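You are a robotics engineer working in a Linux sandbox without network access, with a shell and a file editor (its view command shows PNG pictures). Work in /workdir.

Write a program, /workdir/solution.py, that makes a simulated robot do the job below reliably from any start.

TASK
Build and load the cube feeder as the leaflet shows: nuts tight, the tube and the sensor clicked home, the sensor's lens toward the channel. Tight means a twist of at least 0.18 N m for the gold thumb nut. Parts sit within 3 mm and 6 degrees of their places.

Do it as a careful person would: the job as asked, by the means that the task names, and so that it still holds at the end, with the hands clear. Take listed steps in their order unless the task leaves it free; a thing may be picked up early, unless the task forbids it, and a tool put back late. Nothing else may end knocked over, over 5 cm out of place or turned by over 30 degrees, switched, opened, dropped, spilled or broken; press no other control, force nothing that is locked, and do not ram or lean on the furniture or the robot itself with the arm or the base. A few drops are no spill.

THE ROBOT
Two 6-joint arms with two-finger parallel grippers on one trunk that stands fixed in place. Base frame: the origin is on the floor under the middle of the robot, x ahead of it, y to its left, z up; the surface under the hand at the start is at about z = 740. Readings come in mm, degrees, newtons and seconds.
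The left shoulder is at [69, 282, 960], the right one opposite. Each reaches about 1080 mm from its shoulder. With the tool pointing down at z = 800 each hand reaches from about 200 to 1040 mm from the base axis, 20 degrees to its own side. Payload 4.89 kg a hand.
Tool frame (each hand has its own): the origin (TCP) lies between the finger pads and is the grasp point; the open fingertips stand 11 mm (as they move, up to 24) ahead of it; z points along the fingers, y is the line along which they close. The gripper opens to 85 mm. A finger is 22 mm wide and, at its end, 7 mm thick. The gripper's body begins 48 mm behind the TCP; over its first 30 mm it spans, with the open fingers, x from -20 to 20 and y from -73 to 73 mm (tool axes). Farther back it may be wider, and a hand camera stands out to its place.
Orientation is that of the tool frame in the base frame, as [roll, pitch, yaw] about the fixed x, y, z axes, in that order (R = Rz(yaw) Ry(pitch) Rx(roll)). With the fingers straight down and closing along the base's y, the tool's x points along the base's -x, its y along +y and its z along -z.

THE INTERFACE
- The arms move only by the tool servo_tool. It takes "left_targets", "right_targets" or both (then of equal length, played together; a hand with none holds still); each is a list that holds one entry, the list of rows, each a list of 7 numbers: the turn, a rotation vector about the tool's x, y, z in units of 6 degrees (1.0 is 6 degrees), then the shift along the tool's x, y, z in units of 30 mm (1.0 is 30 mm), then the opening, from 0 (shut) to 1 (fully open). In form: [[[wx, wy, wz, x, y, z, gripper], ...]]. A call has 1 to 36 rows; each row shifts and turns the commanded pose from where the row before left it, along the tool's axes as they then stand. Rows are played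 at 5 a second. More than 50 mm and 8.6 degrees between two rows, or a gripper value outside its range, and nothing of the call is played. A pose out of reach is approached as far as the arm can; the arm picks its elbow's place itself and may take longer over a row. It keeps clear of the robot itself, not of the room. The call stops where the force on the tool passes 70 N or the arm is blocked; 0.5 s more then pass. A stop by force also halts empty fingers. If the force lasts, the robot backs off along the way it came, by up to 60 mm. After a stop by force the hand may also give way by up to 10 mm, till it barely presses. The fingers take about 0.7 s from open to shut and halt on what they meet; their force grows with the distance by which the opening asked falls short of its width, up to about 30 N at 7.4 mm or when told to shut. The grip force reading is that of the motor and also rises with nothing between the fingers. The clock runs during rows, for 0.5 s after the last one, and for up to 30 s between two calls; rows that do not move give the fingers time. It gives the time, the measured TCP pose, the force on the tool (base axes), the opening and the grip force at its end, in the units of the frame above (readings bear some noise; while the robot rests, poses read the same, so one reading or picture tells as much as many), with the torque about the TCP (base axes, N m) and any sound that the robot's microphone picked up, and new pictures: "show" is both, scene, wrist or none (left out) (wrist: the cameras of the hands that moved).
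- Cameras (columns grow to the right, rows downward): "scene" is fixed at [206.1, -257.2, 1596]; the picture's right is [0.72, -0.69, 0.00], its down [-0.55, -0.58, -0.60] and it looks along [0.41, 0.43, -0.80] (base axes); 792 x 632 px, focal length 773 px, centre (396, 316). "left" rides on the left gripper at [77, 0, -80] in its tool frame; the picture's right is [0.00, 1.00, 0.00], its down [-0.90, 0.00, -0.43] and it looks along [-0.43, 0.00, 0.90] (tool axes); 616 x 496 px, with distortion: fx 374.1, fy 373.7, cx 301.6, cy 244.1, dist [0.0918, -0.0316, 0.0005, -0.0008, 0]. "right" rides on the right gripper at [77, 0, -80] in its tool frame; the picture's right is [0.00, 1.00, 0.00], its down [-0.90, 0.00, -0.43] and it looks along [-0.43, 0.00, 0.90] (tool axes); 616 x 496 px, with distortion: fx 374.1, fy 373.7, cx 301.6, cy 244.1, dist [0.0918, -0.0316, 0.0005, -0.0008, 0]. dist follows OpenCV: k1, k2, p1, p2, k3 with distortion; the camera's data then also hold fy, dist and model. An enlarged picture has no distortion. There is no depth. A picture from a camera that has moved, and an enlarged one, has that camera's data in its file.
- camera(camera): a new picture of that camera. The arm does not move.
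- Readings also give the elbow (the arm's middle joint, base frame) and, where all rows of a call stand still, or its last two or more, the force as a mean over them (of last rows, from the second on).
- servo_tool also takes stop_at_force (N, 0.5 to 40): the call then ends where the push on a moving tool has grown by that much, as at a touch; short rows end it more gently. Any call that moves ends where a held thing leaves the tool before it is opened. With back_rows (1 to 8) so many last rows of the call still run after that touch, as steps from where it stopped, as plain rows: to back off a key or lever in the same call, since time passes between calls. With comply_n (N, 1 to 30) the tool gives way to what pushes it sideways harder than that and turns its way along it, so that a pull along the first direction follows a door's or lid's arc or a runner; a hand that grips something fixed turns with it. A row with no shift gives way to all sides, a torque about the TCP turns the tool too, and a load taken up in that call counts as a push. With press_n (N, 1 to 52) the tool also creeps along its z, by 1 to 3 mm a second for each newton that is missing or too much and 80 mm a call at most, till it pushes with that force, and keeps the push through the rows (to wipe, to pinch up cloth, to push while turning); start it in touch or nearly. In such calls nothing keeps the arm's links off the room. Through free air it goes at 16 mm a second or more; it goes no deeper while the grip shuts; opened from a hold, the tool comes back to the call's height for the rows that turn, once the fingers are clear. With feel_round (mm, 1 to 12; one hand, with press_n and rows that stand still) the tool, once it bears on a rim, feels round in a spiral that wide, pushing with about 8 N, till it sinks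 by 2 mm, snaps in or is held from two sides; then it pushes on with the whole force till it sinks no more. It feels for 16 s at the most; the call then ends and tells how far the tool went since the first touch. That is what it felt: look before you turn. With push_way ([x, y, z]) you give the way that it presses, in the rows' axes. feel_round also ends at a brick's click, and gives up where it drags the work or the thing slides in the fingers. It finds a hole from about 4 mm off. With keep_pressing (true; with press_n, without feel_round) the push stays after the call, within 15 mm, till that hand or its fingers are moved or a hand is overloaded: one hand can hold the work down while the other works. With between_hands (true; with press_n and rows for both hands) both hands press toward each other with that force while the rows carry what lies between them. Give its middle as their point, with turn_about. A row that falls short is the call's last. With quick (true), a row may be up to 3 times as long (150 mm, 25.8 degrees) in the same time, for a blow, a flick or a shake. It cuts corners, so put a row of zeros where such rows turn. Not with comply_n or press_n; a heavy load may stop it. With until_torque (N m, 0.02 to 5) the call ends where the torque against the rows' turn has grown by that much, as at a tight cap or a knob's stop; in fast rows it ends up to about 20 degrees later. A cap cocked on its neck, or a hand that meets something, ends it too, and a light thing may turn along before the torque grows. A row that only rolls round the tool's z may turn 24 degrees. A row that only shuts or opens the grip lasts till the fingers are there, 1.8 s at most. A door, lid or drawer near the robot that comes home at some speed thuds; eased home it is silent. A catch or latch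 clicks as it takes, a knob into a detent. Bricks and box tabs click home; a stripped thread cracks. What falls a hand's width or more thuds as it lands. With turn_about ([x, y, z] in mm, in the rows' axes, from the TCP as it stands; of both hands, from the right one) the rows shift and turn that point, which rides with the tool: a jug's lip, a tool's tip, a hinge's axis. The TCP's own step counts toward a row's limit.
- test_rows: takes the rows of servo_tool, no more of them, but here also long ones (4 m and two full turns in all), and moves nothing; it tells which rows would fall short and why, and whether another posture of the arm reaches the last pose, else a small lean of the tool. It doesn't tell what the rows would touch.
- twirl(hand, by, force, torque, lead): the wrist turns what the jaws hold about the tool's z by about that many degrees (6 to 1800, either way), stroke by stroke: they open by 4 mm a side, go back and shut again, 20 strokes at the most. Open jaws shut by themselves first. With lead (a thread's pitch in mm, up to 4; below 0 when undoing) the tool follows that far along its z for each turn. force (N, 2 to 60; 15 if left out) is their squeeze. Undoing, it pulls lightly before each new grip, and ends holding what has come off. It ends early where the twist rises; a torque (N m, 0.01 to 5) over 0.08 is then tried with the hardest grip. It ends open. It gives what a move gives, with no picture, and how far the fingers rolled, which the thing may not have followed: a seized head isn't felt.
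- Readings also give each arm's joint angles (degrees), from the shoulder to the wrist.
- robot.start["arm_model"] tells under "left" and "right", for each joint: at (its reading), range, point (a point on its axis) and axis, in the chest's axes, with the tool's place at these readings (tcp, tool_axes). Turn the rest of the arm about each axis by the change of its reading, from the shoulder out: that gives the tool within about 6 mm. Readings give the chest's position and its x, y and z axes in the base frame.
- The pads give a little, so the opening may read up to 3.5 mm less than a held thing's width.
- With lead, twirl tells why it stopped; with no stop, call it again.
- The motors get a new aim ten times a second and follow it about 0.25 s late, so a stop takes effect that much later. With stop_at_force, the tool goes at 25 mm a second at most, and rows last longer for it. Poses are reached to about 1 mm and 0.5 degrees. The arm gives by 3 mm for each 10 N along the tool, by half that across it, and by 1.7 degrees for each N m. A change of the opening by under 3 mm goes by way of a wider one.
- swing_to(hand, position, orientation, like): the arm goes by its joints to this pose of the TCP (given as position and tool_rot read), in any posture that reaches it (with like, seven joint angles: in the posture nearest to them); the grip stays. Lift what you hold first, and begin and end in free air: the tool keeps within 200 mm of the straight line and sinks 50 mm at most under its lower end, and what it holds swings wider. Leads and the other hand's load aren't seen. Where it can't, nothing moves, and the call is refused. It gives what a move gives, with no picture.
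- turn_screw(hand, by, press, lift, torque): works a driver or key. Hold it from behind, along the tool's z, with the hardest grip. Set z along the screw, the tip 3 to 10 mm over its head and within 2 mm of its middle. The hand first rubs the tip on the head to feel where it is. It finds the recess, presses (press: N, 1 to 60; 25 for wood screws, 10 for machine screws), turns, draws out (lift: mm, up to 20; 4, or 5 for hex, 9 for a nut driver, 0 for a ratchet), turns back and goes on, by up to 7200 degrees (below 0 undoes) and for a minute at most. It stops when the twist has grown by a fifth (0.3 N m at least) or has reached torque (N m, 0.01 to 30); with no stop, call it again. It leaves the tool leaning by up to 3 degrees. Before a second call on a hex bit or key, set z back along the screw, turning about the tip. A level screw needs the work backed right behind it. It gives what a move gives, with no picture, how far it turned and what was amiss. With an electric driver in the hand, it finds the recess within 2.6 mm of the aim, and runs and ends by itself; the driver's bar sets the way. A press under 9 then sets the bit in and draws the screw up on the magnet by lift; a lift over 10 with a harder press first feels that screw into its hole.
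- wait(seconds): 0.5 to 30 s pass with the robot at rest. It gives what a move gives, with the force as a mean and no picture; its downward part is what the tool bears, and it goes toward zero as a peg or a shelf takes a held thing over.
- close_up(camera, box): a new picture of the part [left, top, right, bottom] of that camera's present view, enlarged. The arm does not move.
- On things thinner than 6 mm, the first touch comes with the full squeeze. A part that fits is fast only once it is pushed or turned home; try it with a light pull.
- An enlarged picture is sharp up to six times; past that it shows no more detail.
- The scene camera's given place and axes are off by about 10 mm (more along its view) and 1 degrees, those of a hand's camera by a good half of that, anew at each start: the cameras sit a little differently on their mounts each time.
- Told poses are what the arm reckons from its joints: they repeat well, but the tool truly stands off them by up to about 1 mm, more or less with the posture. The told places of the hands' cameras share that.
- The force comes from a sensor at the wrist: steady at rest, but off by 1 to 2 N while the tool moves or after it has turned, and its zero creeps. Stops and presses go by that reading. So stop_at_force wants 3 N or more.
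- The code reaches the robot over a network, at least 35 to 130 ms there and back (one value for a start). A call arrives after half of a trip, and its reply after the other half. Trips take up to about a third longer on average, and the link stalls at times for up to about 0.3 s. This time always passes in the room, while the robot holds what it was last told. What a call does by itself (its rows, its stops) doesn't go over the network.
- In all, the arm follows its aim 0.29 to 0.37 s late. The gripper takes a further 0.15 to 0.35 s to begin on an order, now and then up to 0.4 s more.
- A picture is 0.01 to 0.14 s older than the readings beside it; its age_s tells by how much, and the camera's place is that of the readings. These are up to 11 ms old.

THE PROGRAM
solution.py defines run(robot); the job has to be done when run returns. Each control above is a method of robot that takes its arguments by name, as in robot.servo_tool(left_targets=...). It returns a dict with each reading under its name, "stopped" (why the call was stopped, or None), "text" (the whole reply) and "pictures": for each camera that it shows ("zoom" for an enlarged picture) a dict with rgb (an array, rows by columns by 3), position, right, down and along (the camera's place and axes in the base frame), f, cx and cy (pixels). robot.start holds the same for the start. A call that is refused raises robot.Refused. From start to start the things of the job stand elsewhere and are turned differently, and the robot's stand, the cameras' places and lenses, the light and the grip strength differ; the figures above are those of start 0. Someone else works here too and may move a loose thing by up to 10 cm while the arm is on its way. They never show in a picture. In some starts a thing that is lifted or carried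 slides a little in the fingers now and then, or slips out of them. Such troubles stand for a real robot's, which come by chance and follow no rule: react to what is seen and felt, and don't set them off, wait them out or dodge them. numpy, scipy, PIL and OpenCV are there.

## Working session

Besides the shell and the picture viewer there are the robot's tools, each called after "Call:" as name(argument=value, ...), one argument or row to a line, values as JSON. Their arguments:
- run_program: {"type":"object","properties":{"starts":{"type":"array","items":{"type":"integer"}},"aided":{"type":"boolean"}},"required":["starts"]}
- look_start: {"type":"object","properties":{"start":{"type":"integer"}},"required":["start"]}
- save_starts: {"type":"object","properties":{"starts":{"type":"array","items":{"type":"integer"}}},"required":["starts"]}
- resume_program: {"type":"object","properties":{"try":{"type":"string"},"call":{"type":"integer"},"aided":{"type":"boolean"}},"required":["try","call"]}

Start 0 reads:
time_s: 0.0
left_position: [515.1, 313.3, 1074.6]
left_tool_rot: [-180.0, 0.1, 180.0]
left_force: [0.0, 0.0, 0.0]
left_ft_torque: [0.0, 0.0, 0.0]
left_width: 85.2
left_finger_force: 0.1
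left_joint angles: [-3.5, -5.2, 0.0, 105.0, 99.9, 90.0, -3.5]
left_elbow: [21.9, 410.8, 1383.0]
right_position: [629.6, -254.8, 1013.2]
right_tool_rot: [-180.0, 0.0, 180.0]
right_force: [0.0, 0.0, 0.0]
right_ft_torque: [0.0, 0.0, 0.0]
right_width: 85.2
right_finger_force: 0.1
right_joint angles: [3.1, 14.1, 0.0, 93.2, 107.3, 90.0, 3.1]
right_elbow: [163.0, -407.0, 1371.9]
chest position: [-0.0, -0.0, 960.1]
chest axes: [[1.0, 0.0, 0.0], [0.0, 1.0, 0.0], [0.0, 0.0, 1.0]]
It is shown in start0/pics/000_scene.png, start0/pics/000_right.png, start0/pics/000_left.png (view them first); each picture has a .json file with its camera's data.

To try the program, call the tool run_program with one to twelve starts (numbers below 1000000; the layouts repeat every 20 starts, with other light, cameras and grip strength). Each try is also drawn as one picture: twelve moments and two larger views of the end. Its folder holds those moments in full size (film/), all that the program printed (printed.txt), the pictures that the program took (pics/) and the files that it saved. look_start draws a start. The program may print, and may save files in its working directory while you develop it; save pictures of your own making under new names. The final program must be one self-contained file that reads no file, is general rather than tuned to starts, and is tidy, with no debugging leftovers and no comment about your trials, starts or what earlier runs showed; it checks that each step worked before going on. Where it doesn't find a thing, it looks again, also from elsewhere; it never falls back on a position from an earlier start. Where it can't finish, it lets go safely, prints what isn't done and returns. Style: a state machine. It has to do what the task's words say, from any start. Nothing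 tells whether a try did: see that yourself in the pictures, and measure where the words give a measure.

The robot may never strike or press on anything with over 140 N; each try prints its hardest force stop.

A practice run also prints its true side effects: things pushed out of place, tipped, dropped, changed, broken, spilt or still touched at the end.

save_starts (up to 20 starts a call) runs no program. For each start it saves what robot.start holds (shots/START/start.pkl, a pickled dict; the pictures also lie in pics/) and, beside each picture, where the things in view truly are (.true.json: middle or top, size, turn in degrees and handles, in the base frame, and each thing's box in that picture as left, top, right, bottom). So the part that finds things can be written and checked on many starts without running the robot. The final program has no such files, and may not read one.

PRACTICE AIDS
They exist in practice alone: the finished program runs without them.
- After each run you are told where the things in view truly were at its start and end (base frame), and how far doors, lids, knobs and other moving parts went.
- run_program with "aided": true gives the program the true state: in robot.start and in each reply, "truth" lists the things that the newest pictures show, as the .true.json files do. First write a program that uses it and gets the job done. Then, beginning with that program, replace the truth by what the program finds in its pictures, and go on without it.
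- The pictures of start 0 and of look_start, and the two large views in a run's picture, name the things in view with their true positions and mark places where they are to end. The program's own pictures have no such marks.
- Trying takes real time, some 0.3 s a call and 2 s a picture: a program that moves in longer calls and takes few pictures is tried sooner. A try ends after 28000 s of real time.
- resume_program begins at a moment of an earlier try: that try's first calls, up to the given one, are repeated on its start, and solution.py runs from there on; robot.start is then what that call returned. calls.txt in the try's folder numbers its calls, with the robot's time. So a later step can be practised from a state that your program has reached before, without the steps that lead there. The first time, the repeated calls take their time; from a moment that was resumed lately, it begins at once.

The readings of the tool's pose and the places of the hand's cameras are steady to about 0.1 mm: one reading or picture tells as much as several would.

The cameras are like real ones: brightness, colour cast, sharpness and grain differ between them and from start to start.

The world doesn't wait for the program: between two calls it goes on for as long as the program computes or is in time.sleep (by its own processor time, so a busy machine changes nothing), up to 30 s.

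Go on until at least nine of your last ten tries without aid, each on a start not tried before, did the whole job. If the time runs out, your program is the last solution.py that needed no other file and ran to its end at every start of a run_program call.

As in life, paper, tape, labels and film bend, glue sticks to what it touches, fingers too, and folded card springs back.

```bash
cd /workdir; ls -laR . | head -50; cat start0/pics/*.json; nproc; free -g; python3 -V; pip list 2>/dev/null | head -80
```

```text
.:
total 16
drwxr-xr-x  4 agent agent 4096 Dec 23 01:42 .
drwxr-xr-x 22 root  root  4096 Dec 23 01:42 ..
drwxr-xr-x  2 agent agent 4096 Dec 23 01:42 pics
drwxr-xr-x  3 agent agent 4096 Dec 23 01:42 start0

./pics:
total 8
drwxr-xr-x 2 agent agent 4096 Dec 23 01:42 .
drwxr-xr-x 4 agent agent 4096 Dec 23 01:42 ..

./start0:
total 12
drwxr-xr-x 3 agent agent 4096 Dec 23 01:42 .
drwxr-xr-x 4 agent agent 4096 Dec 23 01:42 ..
drwxr-xr-x 2 agent agent 4096 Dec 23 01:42 pics

./start0/pics:
total 1652
drwxr-xr-x 2 agent agent   4096 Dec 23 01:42 .
drwxr-xr-x 3 agent agent   4096 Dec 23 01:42 ..
-rw-r--r-- 1 agent agent    273 Jan  1  1970 000_left.json
-rw-r--r-- 1 agent agent 447001 Jan  1  1970 000_left.png
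-rw-r--r-- 1 agent agent    274 Jan  1  1970 000_right.json
-rw-r--r-- 1 agent agent 428556 Jan  1  1970 000_right.png
-rw-r--r-- 1 agent agent    196 Jan  1  1970 000_scene.json
-rw-r--r-- 1 agent agent 788620 Jan  1  1970 000_scene.png
{"position": [438.4, 314.1, 1154.1], "right": [0.0011, 1.0, 0.0003], "down": [0.9022, -0.0012, 0.4312], "along": [0.4312, -0.0002, -0.9022], "f": 374.1, "cx": 301.6, "cy": 244.1, "fy": 373.7, "dist": [0.0918, -0.0316, 0.0005, -0.0008, 0], "model": "radial", "age_s": 0.022}{"position": [551.8, -254.6, 1094.3], "right": [0.0007, 1.0, 0.0002], "down": [0.9029, -0.0007, 0.4298], "along": [0.4298, -0.0001, -0.9029], "f": 374.1, "cx": 301.6, "cy": 244.1, "fy": 373.7, "dist": [0.0918, -0.0316, 0.0005, -0.0008, 0], "model": "radial", "age_s": 0.056}{"position": [206.1, -257.2, 1596.0], "right": [0.7245, -0.6893, 0.0], "down": [-0.5528, -0.581, -0.5974], "along": [0.4118, 0.4328, -0.8019], "f": 772.9, "cx": 396.0, "cy": 316.0, "age_s": 0.041}2
               total        used        free      shared  buff/cache   available
Mem:               3           0           3           0           0           3
Swap:              0           0           0
Python 3.13.15
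```

View /workdir/start0/pics/000_scene.png

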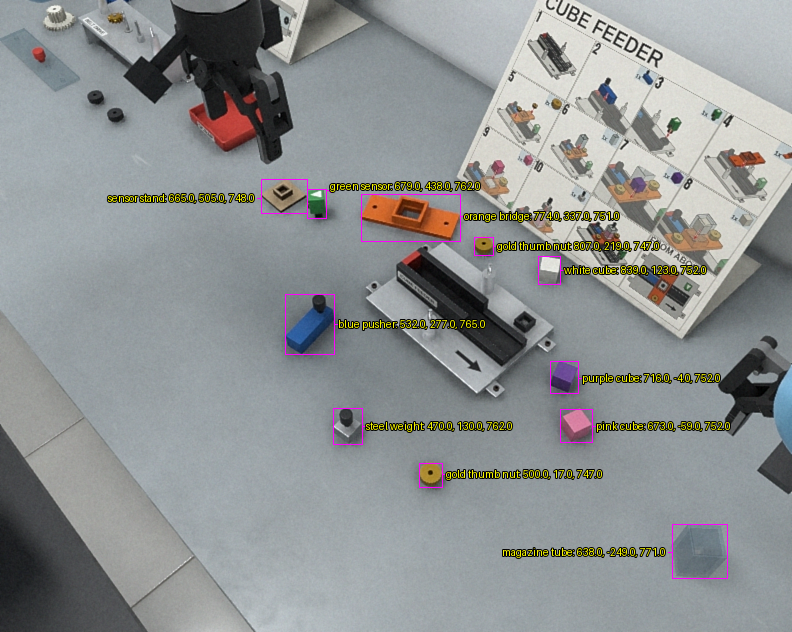

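View /workdir/start0/pics/000_right.png

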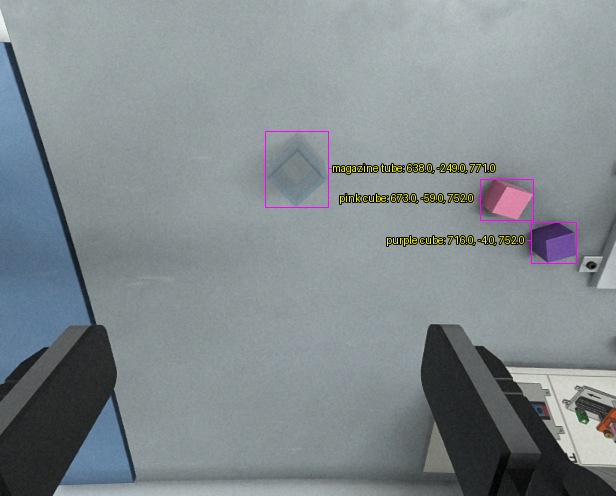

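View /workdir/start0/pics/000_left.png

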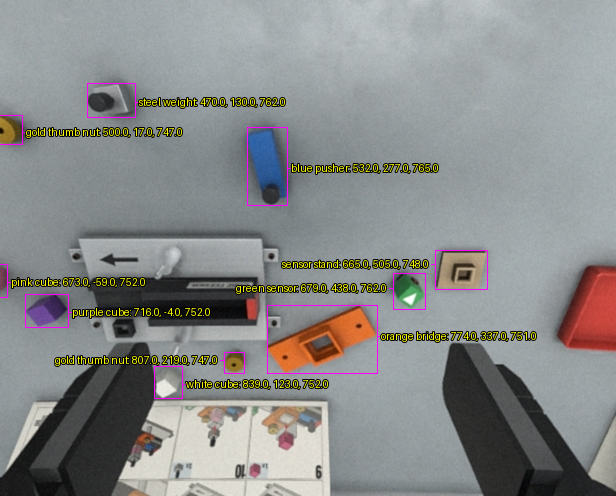

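Call:
save_starts(
  starts=[0,1,2,3,4,5,6,7,8,9,10,11,12,13,14,15,16,17,18,19],
)

```text
shots/0: start.pkl, pics/000_scene.true.json, pics/000_right.true.json, pics/000_left.true.json
shots/1: start.pkl, pics/000_scene.true.json, pics/000_right.true.json, pics/000_left.true.json
shots/2: start.pkl, pics/000_scene.true.json, pics/000_right.true.json, pics/000_left.true.json
shots/3: start.pkl, pics/000_scene.true.json, pics/000_right.true.json, pics/000_left.true.json
shots/4: start.pkl, pics/000_scene.true.json, pics/000_right.true.json, pics/000_left.true.json
shots/5: start.pkl, pics/000_scene.true.json, pics/000_right.true.json, pics/000_left.true.json
shots/6: start.pkl, pics/000_scene.true.json, pics/000_right.true.json, pics/000_left.true.json
shots/7: start.pkl, pics/000_scene.true.json, pics/000_right.true.json, pics/000_left.true.json
shots/8: start.pkl, pics/000_scene.true.json, pics/000_right.true.json, pics/000_left.true.json
shots/9: start.pkl, pics/000_scene.true.json, pics/000_right.true.json, pics/000_left.true.json
shots/10: start.pkl, pics/000_scene.true.json, pics/000_right.true.json, pics/000_left.true.json
shots/11: start.pkl, pics/000_scene.true.json, pics/000_right.true.json, pics/000_left.true.json
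shots/12: start.pkl, pics/000_scene.true.json, pics/000_right.true.json, pics/000_left.true.json
shots/13: start.pkl, pics/000_scene.true.json, pics/000_right.true.json, pics/000_left.true.json
shots/14: start.pkl, pics/000_scene.true.json, pics/000_right.true.json, pics/000_left.true.json
shots/15: start.pkl, pics/000_scene.true.json, pics/000_right.true.json, pics/000_left.true.json
shots/16: start.pkl, pics/000_scene.true.json, pics/000_right.true.json, pics/000_left.true.json
shots/17: start.pkl, pics/000_scene.true.json, pics/000_right.true.json, pics/000_left.true.json
shots/18: start.pkl, pics/000_scene.true.json, pics/000_right.true.json, pics/000_left.true.json
shots/19: start.pkl, pics/000_scene.true.json, pics/000_right.true.json, pics/000_left.true.json
```

```bash
cd /workdir; cat > solution.py <<'EOF'
import numpy as np, pickle
from PIL import Image
def run(robot):
    print({k:v for k,v in robot.start.items() if k!='pictures'})
    print(dir(robot))
    for i,b in enumerate([[450,0,792,340],[500,0,660,130],[600,50,792,200],[460,90,640,230],[590,130,770,280],[570,210,730,340],[355,235,565,405]]):
        r=robot.close_up(camera='scene',box=b)
        print({k:v for k,v in r.items() if k!='pictures'})
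        p=r['pictures']['zoom']
        print({k:(v if k!='rgb' else v.shape) for k,v in p.items()})
EOF
```

```text
(no output)
```

Call:
run_program(
  starts=[0],
  aided=true,
)

```text
start 0: the program ran to its end; ended at 0 s after 7 calls; force stops 0; side effects: none; picture: runs/002_start0/film.png
truly, at the start (base frame, mm): blue pusher middle [532.0, 277.0, 765.0], turned -168.0 degrees; orange bridge middle [774.0, 337.0, 751.0], turned 29.0 degrees; purple cube middle [716.0, -4.0, 752.0], turned -70.0 degrees; white cube middle [839.0, 123.0, 752.0], turned 33.0 degrees; pink cube middle [673.0, -59.0, 752.0], turned 73.0 degrees; steel weight middle [470.0, 130.0, 762.0], turned 9.0 degrees; gold thumb nut middle [807.0, 219.0, 747.0], turned -107.0 degrees; gold thumb nut middle [500.0, 17.0, 747.0], turned 39.0 degrees; magazine tube middle [638.0, -249.0, 771.0], turned 133.0 degrees; green sensor middle [679.0, 438.0, 762.0], turned -127.0 degrees; sensor stand middle [665.0, 505.0, 748.0], turned -90.0 degrees
truly, at the end (base frame, mm): blue pusher middle [532.0, 277.0, 765.0], turned -168.0 degrees; orange bridge middle [774.0, 337.0, 751.0], turned 29.0 degrees; purple cube middle [716.0, -4.0, 752.0], turned -70.0 degrees; white cube middle [839.0, 123.0, 752.0], turned 33.0 degrees; pink cube middle [673.0, -59.0, 752.0], turned 73.0 degrees; steel weight middle [470.0, 130.0, 762.0], turned 9.0 degrees; gold thumb nut middle [807.0, 219.0, 747.0], turned -107.0 degrees; gold thumb nut middle [500.0, 17.0, 747.0], turned 39.0 degrees; magazine tube middle [638.0, -249.0, 771.0], turned 133.0 degrees; green sensor middle [679.0, 438.0, 762.0], turned -127.0 degrees; sensor stand middle [665.0, 505.0, 748.0], turned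 -90.0 degrees
, {'name': 'green sensor', 'centre': [679.0, 438.0, 762.0], 'size': [22.0, 24.0, 44.0], 'yaw': -127.0, 'tilt': 0, 'foot_top_z': [740.0, 784.0]}, {'name': 'sensor stand', 'centre': [665.0, 505.0, 748.0], 'size': [50.0, 50.0, 17.0], 'yaw': -90.0, 'tilt': 0, 'foot_top_z': [740.0, 757.0]}]}
{'position': array([ 206.1, -257.2, 1596. ]), 'right': array([ 0.7245, -0.6893,  0.    ]), 'down': array([-0.5528, -0.581 , -0.5974]), 'along': array([ 0.4118,  0.4328, -0.8019]), 'f': 3757.7, 'cx': -838.8, 'cy': 515.3, 'age_s': 0.026, 'rgb': (632, 792, 3)}
{'stopped': None, 'text': '3.72 times; it has an f, cx and cy of its own', '3.72 times; it has an f, cx and cy of its own': '', 'truth': [{'name': 'blue pusher', 'centre': [532.0, 277.0, 765.0], 'size': [70.0, 25.0, 50.0], 'yaw': -168.0, 'tilt': 0, 'foot_top_z': [740.0, 790.0]}, {'name': 'orange bridge', 'centre': [774.0, 337.0, 751.0], 'size': [50.0, 140.0, 22.0], 'yaw': 29.0, 'tilt': 0, 'foot_top_z': [740.0, 762.0]}, {'name': 'purple cube', 'centre': [716.0, -4.0, 752.0], 'size': [25.0, 25.0, 25.0], 'yaw': -70.0, 'tilt': 0, 'foot_top_z': [740.0, 765.0]}, {'name': 'white cube', 'centre': [839.0, 123.0, 752.0], 'size': [25.0, 25.0, 25.0], 'yaw': 33.0, 'tilt': 0, 'foot_top_z': [740.0, 765.0]}, {'name': 'pink cube', 'centre': [673.0, -59.0, 752.0], 'size': [25.0, 25.0, 25.0], 'yaw': 73.0, 'tilt': 0, 'foot_top_z': [740.0, 765.0]}, {'name': 'steel weight', 'centre': [470.0, 130.0, 762.0], 'size': [25.0, 25.0, 45.0], 'yaw': 9.0, 'tilt': 0, 'foot_top_z': [740.0, 785.0]}, {'name': 'gold thumb nut', 'centre': [807.0, 219.0, 747.0], 'size': [26.0, 26.0, 15.0], 'yaw': -107.0, 'tilt': 0, 'foot_top_z': [740.0, 755.0]}, {'name': 'gold thumb nut', 'centre': [500.0, 17.0, 747.0], 'size': [26.0, 26.0, 15.0], 'yaw': 39.0, 'tilt': 0, 'foot_top_z':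 [740.0, 755.0]}, {'name': 'magazine tube', 'centre': [638.0, -249.0, 771.0], 'size': [34.0, 34.0, 62.0], 'yaw': 133.0, 'tilt': 0, 'foot_top_z': [740.0, 802.0]}, {'name': 'green sensor', 'centre': [679.0, 438.0, 762.0], 'size': [22.0, 24.0, 44.0], 'yaw': -127.0, 'tilt': 0, 'foot_top_z': [740.0, 784.0]}, {'name': 'sensor stand', 'centre': [665.0, 505.0, 748.0], 'size': [50.0, 50.0, 17.0], 'yaw': -90.0, 'tilt': 0, 'foot_top_z': [740.0, 757.0]}]}
{'position': array([ 206.1, -257.2, 1596. ]), 'right': array([ 0.7245, -0.6893,  0.    ]), 'down': array([-0.5528, -0.581 , -0.5974]), 'along': array([ 0.4118,  0.4328, -0.8019]), 'f': 2873.5, 'cx': 158.1, 'cy': 301.1, 'age_s': 0.052, 'rgb': (632, 792, 3)}
```

```bash
cd /workdir; find runs -type f | head -50; head -c 9000 runs/002_start0/printed.txt; cat runs/002_start0/calls.txt; cat shots/0/pics/000_scene.true.json; ls shots/0/pics
```

```text
runs/002_start0/film/01_0s.png
runs/002_start0/film/11_0s.png
runs/002_start0/film/09_0s.png
runs/002_start0/film/03_0s.png
runs/002_start0/film/06_0s.png
runs/002_start0/film/02_0s.png
runs/002_start0/film/00_0s.png
runs/002_start0/film/04_0s.png
runs/002_start0/film/10_0s.png
runs/002_start0/film/08_0s.png
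runs/002_start0/film/07_0s.png
runs/002_start0/film/05_0s.png
runs/002_start0/calls.txt
runs/002_start0/solution.py
runs/002_start0/printed.txt
runs/002_start0/pics/007_zoom.json
runs/002_start0/pics/004_zoom.png
runs/002_start0/pics/000_scene.png
runs/002_start0/pics/003_zoom.json
runs/002_start0/pics/005_zoom.png
runs/002_start0/pics/000_left.json
runs/002_start0/pics/000_left.png
runs/002_start0/pics/002_zoom.json
runs/002_start0/pics/000_scene.json
runs/002_start0/pics/007_zoom.png
runs/002_start0/pics/000_right.png
runs/002_start0/pics/001_zoom.png
runs/002_start0/pics/001_zoom.json
runs/002_start0/pics/006_zoom.json
runs/002_start0/pics/006_zoom.png
runs/002_start0/pics/004_zoom.json
runs/002_start0/pics/003_zoom.png
runs/002_start0/pics/002_zoom.png
runs/002_start0/pics/005_zoom.json
runs/002_start0/pics/000_right.json
runs/002_start0/film.png
{'stopped': None, 'text': 'time_s: 0.0\nleft_position: [515.1, 313.3, 1074.6]\nleft_tool_rot: [-180.0, 0.1, 180.0]\nleft_force: [0.0, 0.0, 0.0]\nleft_ft_torque: [0.0, 0.0, 0.0]\nleft_width: 85.2\nleft_finger_force: 0.1\nleft_joint angles: [-3.5, -5.2, 0.0, 105.0, 99.9, 90.0, -3.5]\nleft_elbow: [21.9, 410.8, 1383.0]\nright_position: [629.6, -254.8, 1013.2]\nright_tool_rot: [-180.0, 0.0, 180.0]\nright_force: [0.0, 0.0, 0.0]\nright_ft_torque: [0.0, 0.0, 0.0]\nright_width: 85.2\nright_finger_force: 0.1\nright_joint angles: [3.1, 14.1, 0.0, 93.2, 107.3, 90.0, 3.1]\nright_elbow: [163.0, -407.0, 1371.9]\nchest position: [-0.0, -0.0, 960.1]\nchest axes: [[1.0, 0.0, 0.0], [0.0, 1.0, 0.0], [0.0, 0.0, 1.0]]', 'time_s': 0.0, 'left_position': [515.1, 313.3, 1074.6], 'left_tool_rot': [-180.0, 0.1, 180.0], 'left_force': [0.0, 0.0, 0.0], 'left_ft_torque': [0.0, 0.0, 0.0], 'left_width': 85.2, 'left_finger_force': 0.1, 'left_joint angles': [-3.5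, -5.2, 0.0, 105.0, 99.9, 90.0, -3.5], 'left_elbow': [21.9, 410.8, 1383.0], 'right_position': [629.6, -254.8, 1013.2], 'right_tool_rot': [-180.0, 0.0, 180.0], 'right_force': [0.0, 0.0, 0.0], 'right_ft_torque': [0.0, 0.0, 0.0], 'right_width': 85.2, 'right_finger_force': 0.1, 'right_joint angles': [3.1, 14.1, 0.0, 93.2, 107.3, 90.0, 3.1], 'right_elbow': [163.0, -407.0, 1371.9], 'chest position': [-0.0, -0.0, 960.1], 'chest axes': [[1.0, 0.0, 0.0], [0.0, 1.0, 0.0], [0.0, 0.0, 1.0]], 'truth': [{'name': 'blue pusher', 'centre': [532.0, 277.0, 765.0], 'size': [70.0, 25.0, 50.0], 'yaw': -168.0, 'tilt': 0, 'foot_top_z': [740.0, 790.0]}, {'name': 'orange bridge', 'centre': [774.0, 337.0, 751.0], 'size': [50.0, 140.0, 22.0], 'yaw': 29.0, 'tilt': 0, 'foot_top_z': [740.0, 762.0]}, {'name': 'purple cube', 'centre': [716.0, -4.0, 752.0], 'size': [25.0, 25.0, 25.0], 'yaw': -70.0, 'tilt': 0, 'foot_top_z': [740.0, 765.0]}, {'name': 'white cube', 'centre': [839.0, 123.0, 752.0], 'size': [25.0, 25.0, 25.0], 'yaw': 33.0, 'tilt': 0, 'foot_top_z': [740.0, 765.0]}, {'name': 'pink cube', 'centre': [673.0, -59.0, 752.0], 'size': [25.0, 25.0, 25.0], 'yaw': 73.0, 'tilt': 0, 'foot_top_z': [740.0, 765.0]}, {'name': 'steel weight', 'centre': [470.0, 130.0, 762.0], 'size': [25.0, 25.0, 45.0], 'yaw': 9.0, 'tilt': 0, 'foot_top_z': [740.0, 785.0]}, {'name': 'gold thumb nut', 'centre': [807.0, 219.0, 747.0], 'size': [26.0, 26.0, 15.0], 'yaw': -107.0, 'tilt': 0, 'foot_top_z': [740.0, 755.0]}, {'name': 'gold thumb nut', 'centre': [500.0, 17.0, 747.0], 'size': [26.0, 26.0, 15.0], 'yaw': 39.0, 'tilt': 0, 'foot_top_z': [740.0, 755.0]}, {'name': 'magazine tube', 'centre': [638.0, -249.0, 771.0], 'size': [34.0, 34.0, 62.0], 'yaw': 133.0, 'tilt': 0, 'foot_top_z': [740.0, 802.0]}, {'name': 'green sensor', 'centre':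 [679.0, 438.0, 762.0], 'size': [22.0, 24.0, 44.0], 'yaw': -127.0, 'tilt': 0, 'foot_top_z': [740.0, 784.0]}, {'name': 'sensor stand', 'centre': [665.0, 505.0, 748.0], 'size': [50.0, 50.0, 17.0], 'yaw': -90.0, 'tilt': 0, 'foot_top_z': [740.0, 757.0]}], 'arm_model': {'left': {'at': [-3.51, -5.24, 0.0, 105.05, 99.87, 89.98, -3.54], 'range': [[-170.0, 170.0], [-95.0, 112.0], [0.0, 0.0], [2.0, 164.0], [-66.0, 273.0], [-170.0, 170.0], [-175.0, 175.0]], 'point': [[60.0, 420.0, 0.0], [68.5, 282.3, 0.0], [68.5, 282.3, 0.0], [21.7, 410.6, 423.2], [407.2, 434.3, 356.4], [415.0, 307.5, 356.4], [514.9, 313.6, 256.6]], 'axis': [[0.0, 0.0, -1.0], [-0.0612, 0.9981, 0.0], [0.0, 0.0, 0.0], [-0.0612, 0.9981, 0.0], [0.0612, -0.9981, 0.0], [0.9981, 0.0612, 0.0011], [-0.0011, 0.0002, 1.0]], 'slides': [False, False, False, False, False, False, False], 'tcp': [515.1, 313.6, 114.5], 'tool_axes': [[-1.0, 0.0005, -0.0011], [0.0005, 1.0, -0.0002], [0.0011, -0.0002, -1.0]]}, 'right': {'at': [3.12, 14.11, 0.0, 93.24, 107.33, 90.01, 3.12], 'range': [[-170.0, 170.0], [-95.0, 112.0], [0.0, 0.0], [2.0, 164.0], [-66.0, 273.0], [-170.0, 170.0], [-175.0, 175.0]], 'point': [[60.0, -420.0, 0.0], [52.5, -282.2, 0.0], [52.5, -282.2, 0.0], [163.1, -407.4, 412.2], [536.7, -387.0, 295.2], [529.8, -260.2, 295.2], [629.6, -254.8, 195.2]], 'axis': [[0.0, 0.0, 1.0], [-0.0544, 0.9985, 0.0], [0.0, 0.0, 0.0], [-0.0544, 0.9985, 0.0], [0.0544, -0.9985, 0.0], [-0.9985, -0.0544, 0.0004], [-0.0004, -0.0002, -1.0]], 'slides': [False, False, False, False, False, False, False], 'tcp': [629.5, -254.8, 53.2], 'tool_axes': [[-1.0, 0.0, 0.0004], [0.0, 1.0, -0.0002], [-0.0004, -0.0002, -1.0]]}}}
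['Refused', '__class__', '__delattr__', '__dict__', '__dir__', '__doc__', '__eq__', '__firstlineno__', '__format__', '__ge__', '__getattr__', '__getattribute__', '__getstate__', '__gt__', '__hash__', '__init__', '__init_subclass__', '__le__', '__lt__', '__module__', '__ne__', '__new__', '__reduce__', '__reduce_ex__', '__repr__', '__setattr__', '__sizeof__', '__static_attributes__', '__str__', '__subclasshook__', '__weakref__', '_answer', '_n', 'start']
{'stopped': None, 'text': '1.86 times; it has an f, cx and cy of its own', '1.86 times; it has an f, cx and cy of its own': '', 'truth': [{'name': 'blue pusher', 'centre': [532.0, 277.0, 765.0], 'size': [70.0, 25.0, 50.0], 'yaw': -168.0, 'tilt': 0, 'foot_top_z': [740.0, 790.0]}, {'name': 'orange bridge', 'centre': [774.0, 337.0, 751.0], 'size': [50.0, 140.0, 22.0], 'yaw': 29.0, 'tilt': 0, 'foot_top_z': [740.0, 762.0]}, {'name': 'purple cube', 'centre': [716.0, -4.0, 752.0], 'size': [25.0, 25.0, 25.0], 'yaw': -70.0, 'tilt': 0, 'foot_top_z': [740.0, 765.0]}, {'name': 'white cube', 'centre': [839.0, 123.0, 752.0], 'size': [25.0, 25.0, 25.0], 'yaw': 33.0, 'tilt': 0, 'foot_top_z': [740.0, 765.0]}, {'name': 'pink cube', 'centre': [673.0, -59.0, 752.0], 'size': [25.0, 25.0, 25.0], 'yaw': 73.0, 'tilt': 0, 'foot_top_z': [740.0, 765.0]}, {'name': 'steel weight', 'centre': [470.0, 130.0, 762.0], 'size': [25.0, 25.0, 45.0], 'yaw': 9.0, 'tilt': 0, 'foot_top_z': [740.0, 785.0]}, {'name': 'gold thumb nut', 'centre': [807.0, 219.0, 747.0], 'size': [26.0, 26.0, 15.0], 'yaw': -107.0, 'tilt': 0, 'foot_top_z': [740.0, 755.0]}, {'name': 'gold thumb nut', 'centre': [500.0, 17.0, 747.0], 'size': [26.0, 26.0, 15.0], 'yaw': 39.0, 'tilt': 0, 'foot_top_z': [740.0, 755.0]}, {'name': 'magazine tube', 'centre': [638.0, -249.0, 771.0], 'size': [34.0, 34.0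, 62.0], 'yaw': 133.0, 'tilt': 0, 'foot_top_z': [740.0, 802.0]}, {'name': 'green sensor', 'centre': [679.0, 438.0, 762.0], 'size': [22.0, 24.0, 44.0], 'yaw': -127.0, 'tilt': 0, 'foot_top_z': [740.0, 784.0]}, {'name': 'sensor stand', 'centre': [665.0, 505.0, 748.0], 'size': [50.0, 50.0, 17.0], 'yaw': -90.0, 'tilt': 0, 'foot_top_z': [740.0, 757.0]}]}
{'position': array([ 206.1, -257.2, 1596. ]), 'right': array([ 0.7245, -0.6893,  0.    ]), 'down': array([-0.5528, -0.581 , -0.5974]), 'along': array([ 0.4118,  0.4328, -0.8019]), 'f': 1436.8, 'cx': 55.9, 'cy': 587.4, 'age_s': 0.04, 'rgb': (632, 792, 3)}
{'stopped': None, 'text': '4.86 times; it has an f, cx and cy of its own', '4.86 times; it has an f, cx and cy of its own': '', 'truth': [{'name': 'blue pusher', 'centre': [532.0, 277.0, 765.0], 'size': [70.0, 25.0, 50.0], 'yaw': -168.0, 'tilt': 0, 'foot_top_z': [740.0, 790.0]}, {'name': 'orange bridge', 'centre': [774.0, 337.0, 751.0], 'size': [50.0, 140.0, 22.0], 'yaw': 29.0, 'tilt': 0, 'foot_top_z': [740.0, 762.0]}, {'name': 'purple cube', 'centre': [716.0, -4.0, 752.0], 'size': [25.0, 25.0, 25.0], 'yaw': -70.0, 'tilt': 0, 'foot_top_z': [740.0, 765.0]}, {'name': 'white cube', 'centre': [839.0, 123.0, 752.0], 'size': [25.0, 25.0, 25.0], 'yaw': 33.0, 'tilt': 0, 'foot_top_z': [740.0, 765.0]}, {'name': 'pink cube', 'centre': [673.0, -59.0, 752.0], 'size': [25.0, 25.0, 25.0], 'yaw': 73.0, 'tilt': 0, 'foot_top_z': [740.0, 765.0]}, {'name': 'steel weight', 'centre': [470.0, 130.0, 762.0], 'size': [25.0, 25.0, 45.0], 'yaw': 9.0, 'tilt': 0, 'foot_top_z': [740.0, 785.0]}, {'name': 'gold thumb nut', 'centre': [807.0, 219.0, 747.0], 'size': [26.0, 26.0, 15.0], 'yaw': -107.0, 'tilt': 0, 'foot_top_z': [740.0, 755.0]}, {'name': 'gold thumb nut', 'centre': [500.0, 17.0, 747.0], 'size': [26.0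, 26.0, 15.0], 'yaw': 39.0, 'tilt': 0, 'foot_top_z': [740.0, 755.0]}, {'name': 'magazine tube', 'centre': [638.0, -249.0, 771.0], 'size': [34.0, 34.0, 62.0], 'yaw': 133.0, 'tilt': 0, 'foot_top_z': [740.0, 802.0]}, {'name': 'green sensor', 'centre': [679.0, 438.0, 762.0], 'size': [22.0, 24.0, 44.0], 'yaw': -127.0, 'tilt': 0, 'foot_top_z': [740.0, 784.0]}, {'name': 'sensor stand', 'centre': [665.0, 505.0, 748.0], 'size': [50.0, 50.0, 17.0], 'yaw': -90.0, 'tilt': 0, 'foot_top_z': [740.0, 757.0]}]}
{'position': array([ 206.1, -257.2, 1596. ]), 'right': array([ 0.7245, -0.6893,  0.    ]), 'down': array([-0.5528, -0.581 , -0.5974]), 'along': array([ 0.4118,  0.4328, -0.8019]), 'f': 3757.7, 'cx': -498.5, 'cy': 1536.2, 'age_s': 0.033, 'rgb': (632, 792, 3)}
{'stopped': None, 'text': '4.13 times; it has an f, cx and cy of its own', '4.13 times; it has an f, cx and cy of its own': '', 'truth': [{'name': 'blue pusher', 'centre': [532.0, 277.0, 765.0], 'size': [70.0, 25.0, 50.0], 'yaw': -1 0.1 s close_up
2 0.2 s close_up
3 0.2 s close_up
4 0.3 s close_up
5 0.3 s close_up
6 0.4 s close_up
7 0.5 s close_up
{"time_s": 0.0, "things": [{"name": "blue pusher", "centre": [532.0, 277.0, 765.0], "size": [70.0, 25.0, 50.0], "yaw": -168.0, "tilt": 0, "foot_top_z": [740.0, 790.0], "box": [285, 294, 334, 354]}, {"name": "orange bridge", "centre": [774.0, 337.0, 751.0], "size": [50.0, 140.0, 22.0], "yaw": 29.0, "tilt": 0, "foot_top_z": [740.0, 762.0], "box": [361, 194, 460, 241]}, {"name": "purple cube", "centre": [716.0, -4.0, 752.0], "size": [25.0, 25.0, 25.0], "yaw": -70.0, "tilt": 0, "foot_top_z": [740.0, 765.0], "box": [550, 361, 578, 393]}, {"name": "white cube", "centre": [839.0, 123.0, 752.0], "size": [25.0, 25.0, 25.0], "yaw": 33.0, "tilt": 0, "foot_top_z": [740.0, 765.0], "box": [538, 256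, 560, 284]}, {"name": "pink cube", "centre": [673.0, -59.0, 752.0], "size": [25.0, 25.0, 25.0], "yaw": 73.0, "tilt": 0, "foot_top_z": [740.0, 765.0], "box": [560, 409, 592, 442]}, {"name": "steel weight", "centre": [470.0, 130.0, 762.0], "size": [25.0, 25.0, 45.0], "yaw": 9.0, "tilt": 0, "foot_top_z": [740.0, 785.0], "box": [333, 408, 362, 444]}, {"name": "gold thumb nut", "centre": [807.0, 219.0, 747.0], "size": [26.0, 26.0, 15.0], "yaw": -107.0, "tilt": 0, "foot_top_z": [740.0, 755.0], "box": [474, 237, 493, 255]}, {"name": "gold thumb nut", "centre": [500.0, 17.0, 747.0], "size": [26.0, 26.0, 15.0], "yaw": 39.0, "tilt": 0, "foot_top_z": [740.0, 755.0], "box": [419, 463, 442, 487]}, {"name": "magazine tube", "centre": [638.0, -249.0, 771.0], "size": [34.0, 34.0, 62.0], "yaw": 133.0, "tilt": 0, "foot_top_z": [740.0, 802.0], "box": [672, 524, 727, 578]}, {"name": "green sensor", "centre": [679.0, 438.0, 762.0], "size": [22.0, 24.0, 44.0], "yaw": -127.0, "tilt": 0, "foot_top_z": [740.0, 784.0], "box": [307, 189, 326, 218]}, {"name": "sensor stand", "centre": [665.0, 505.0, 748.0], "size": [50.0, 50.0, 17.0], "yaw": -90.0, "tilt": 0, "foot_top_z": [740.0, 757.0], "box": [261, 179, 307, 213]}]}000_left.json
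000_left.png
000_left.true.json
000_right.json
000_right.png
000_right.true.json
000_scene.json
000_scene.png
000_scene.true.json
```

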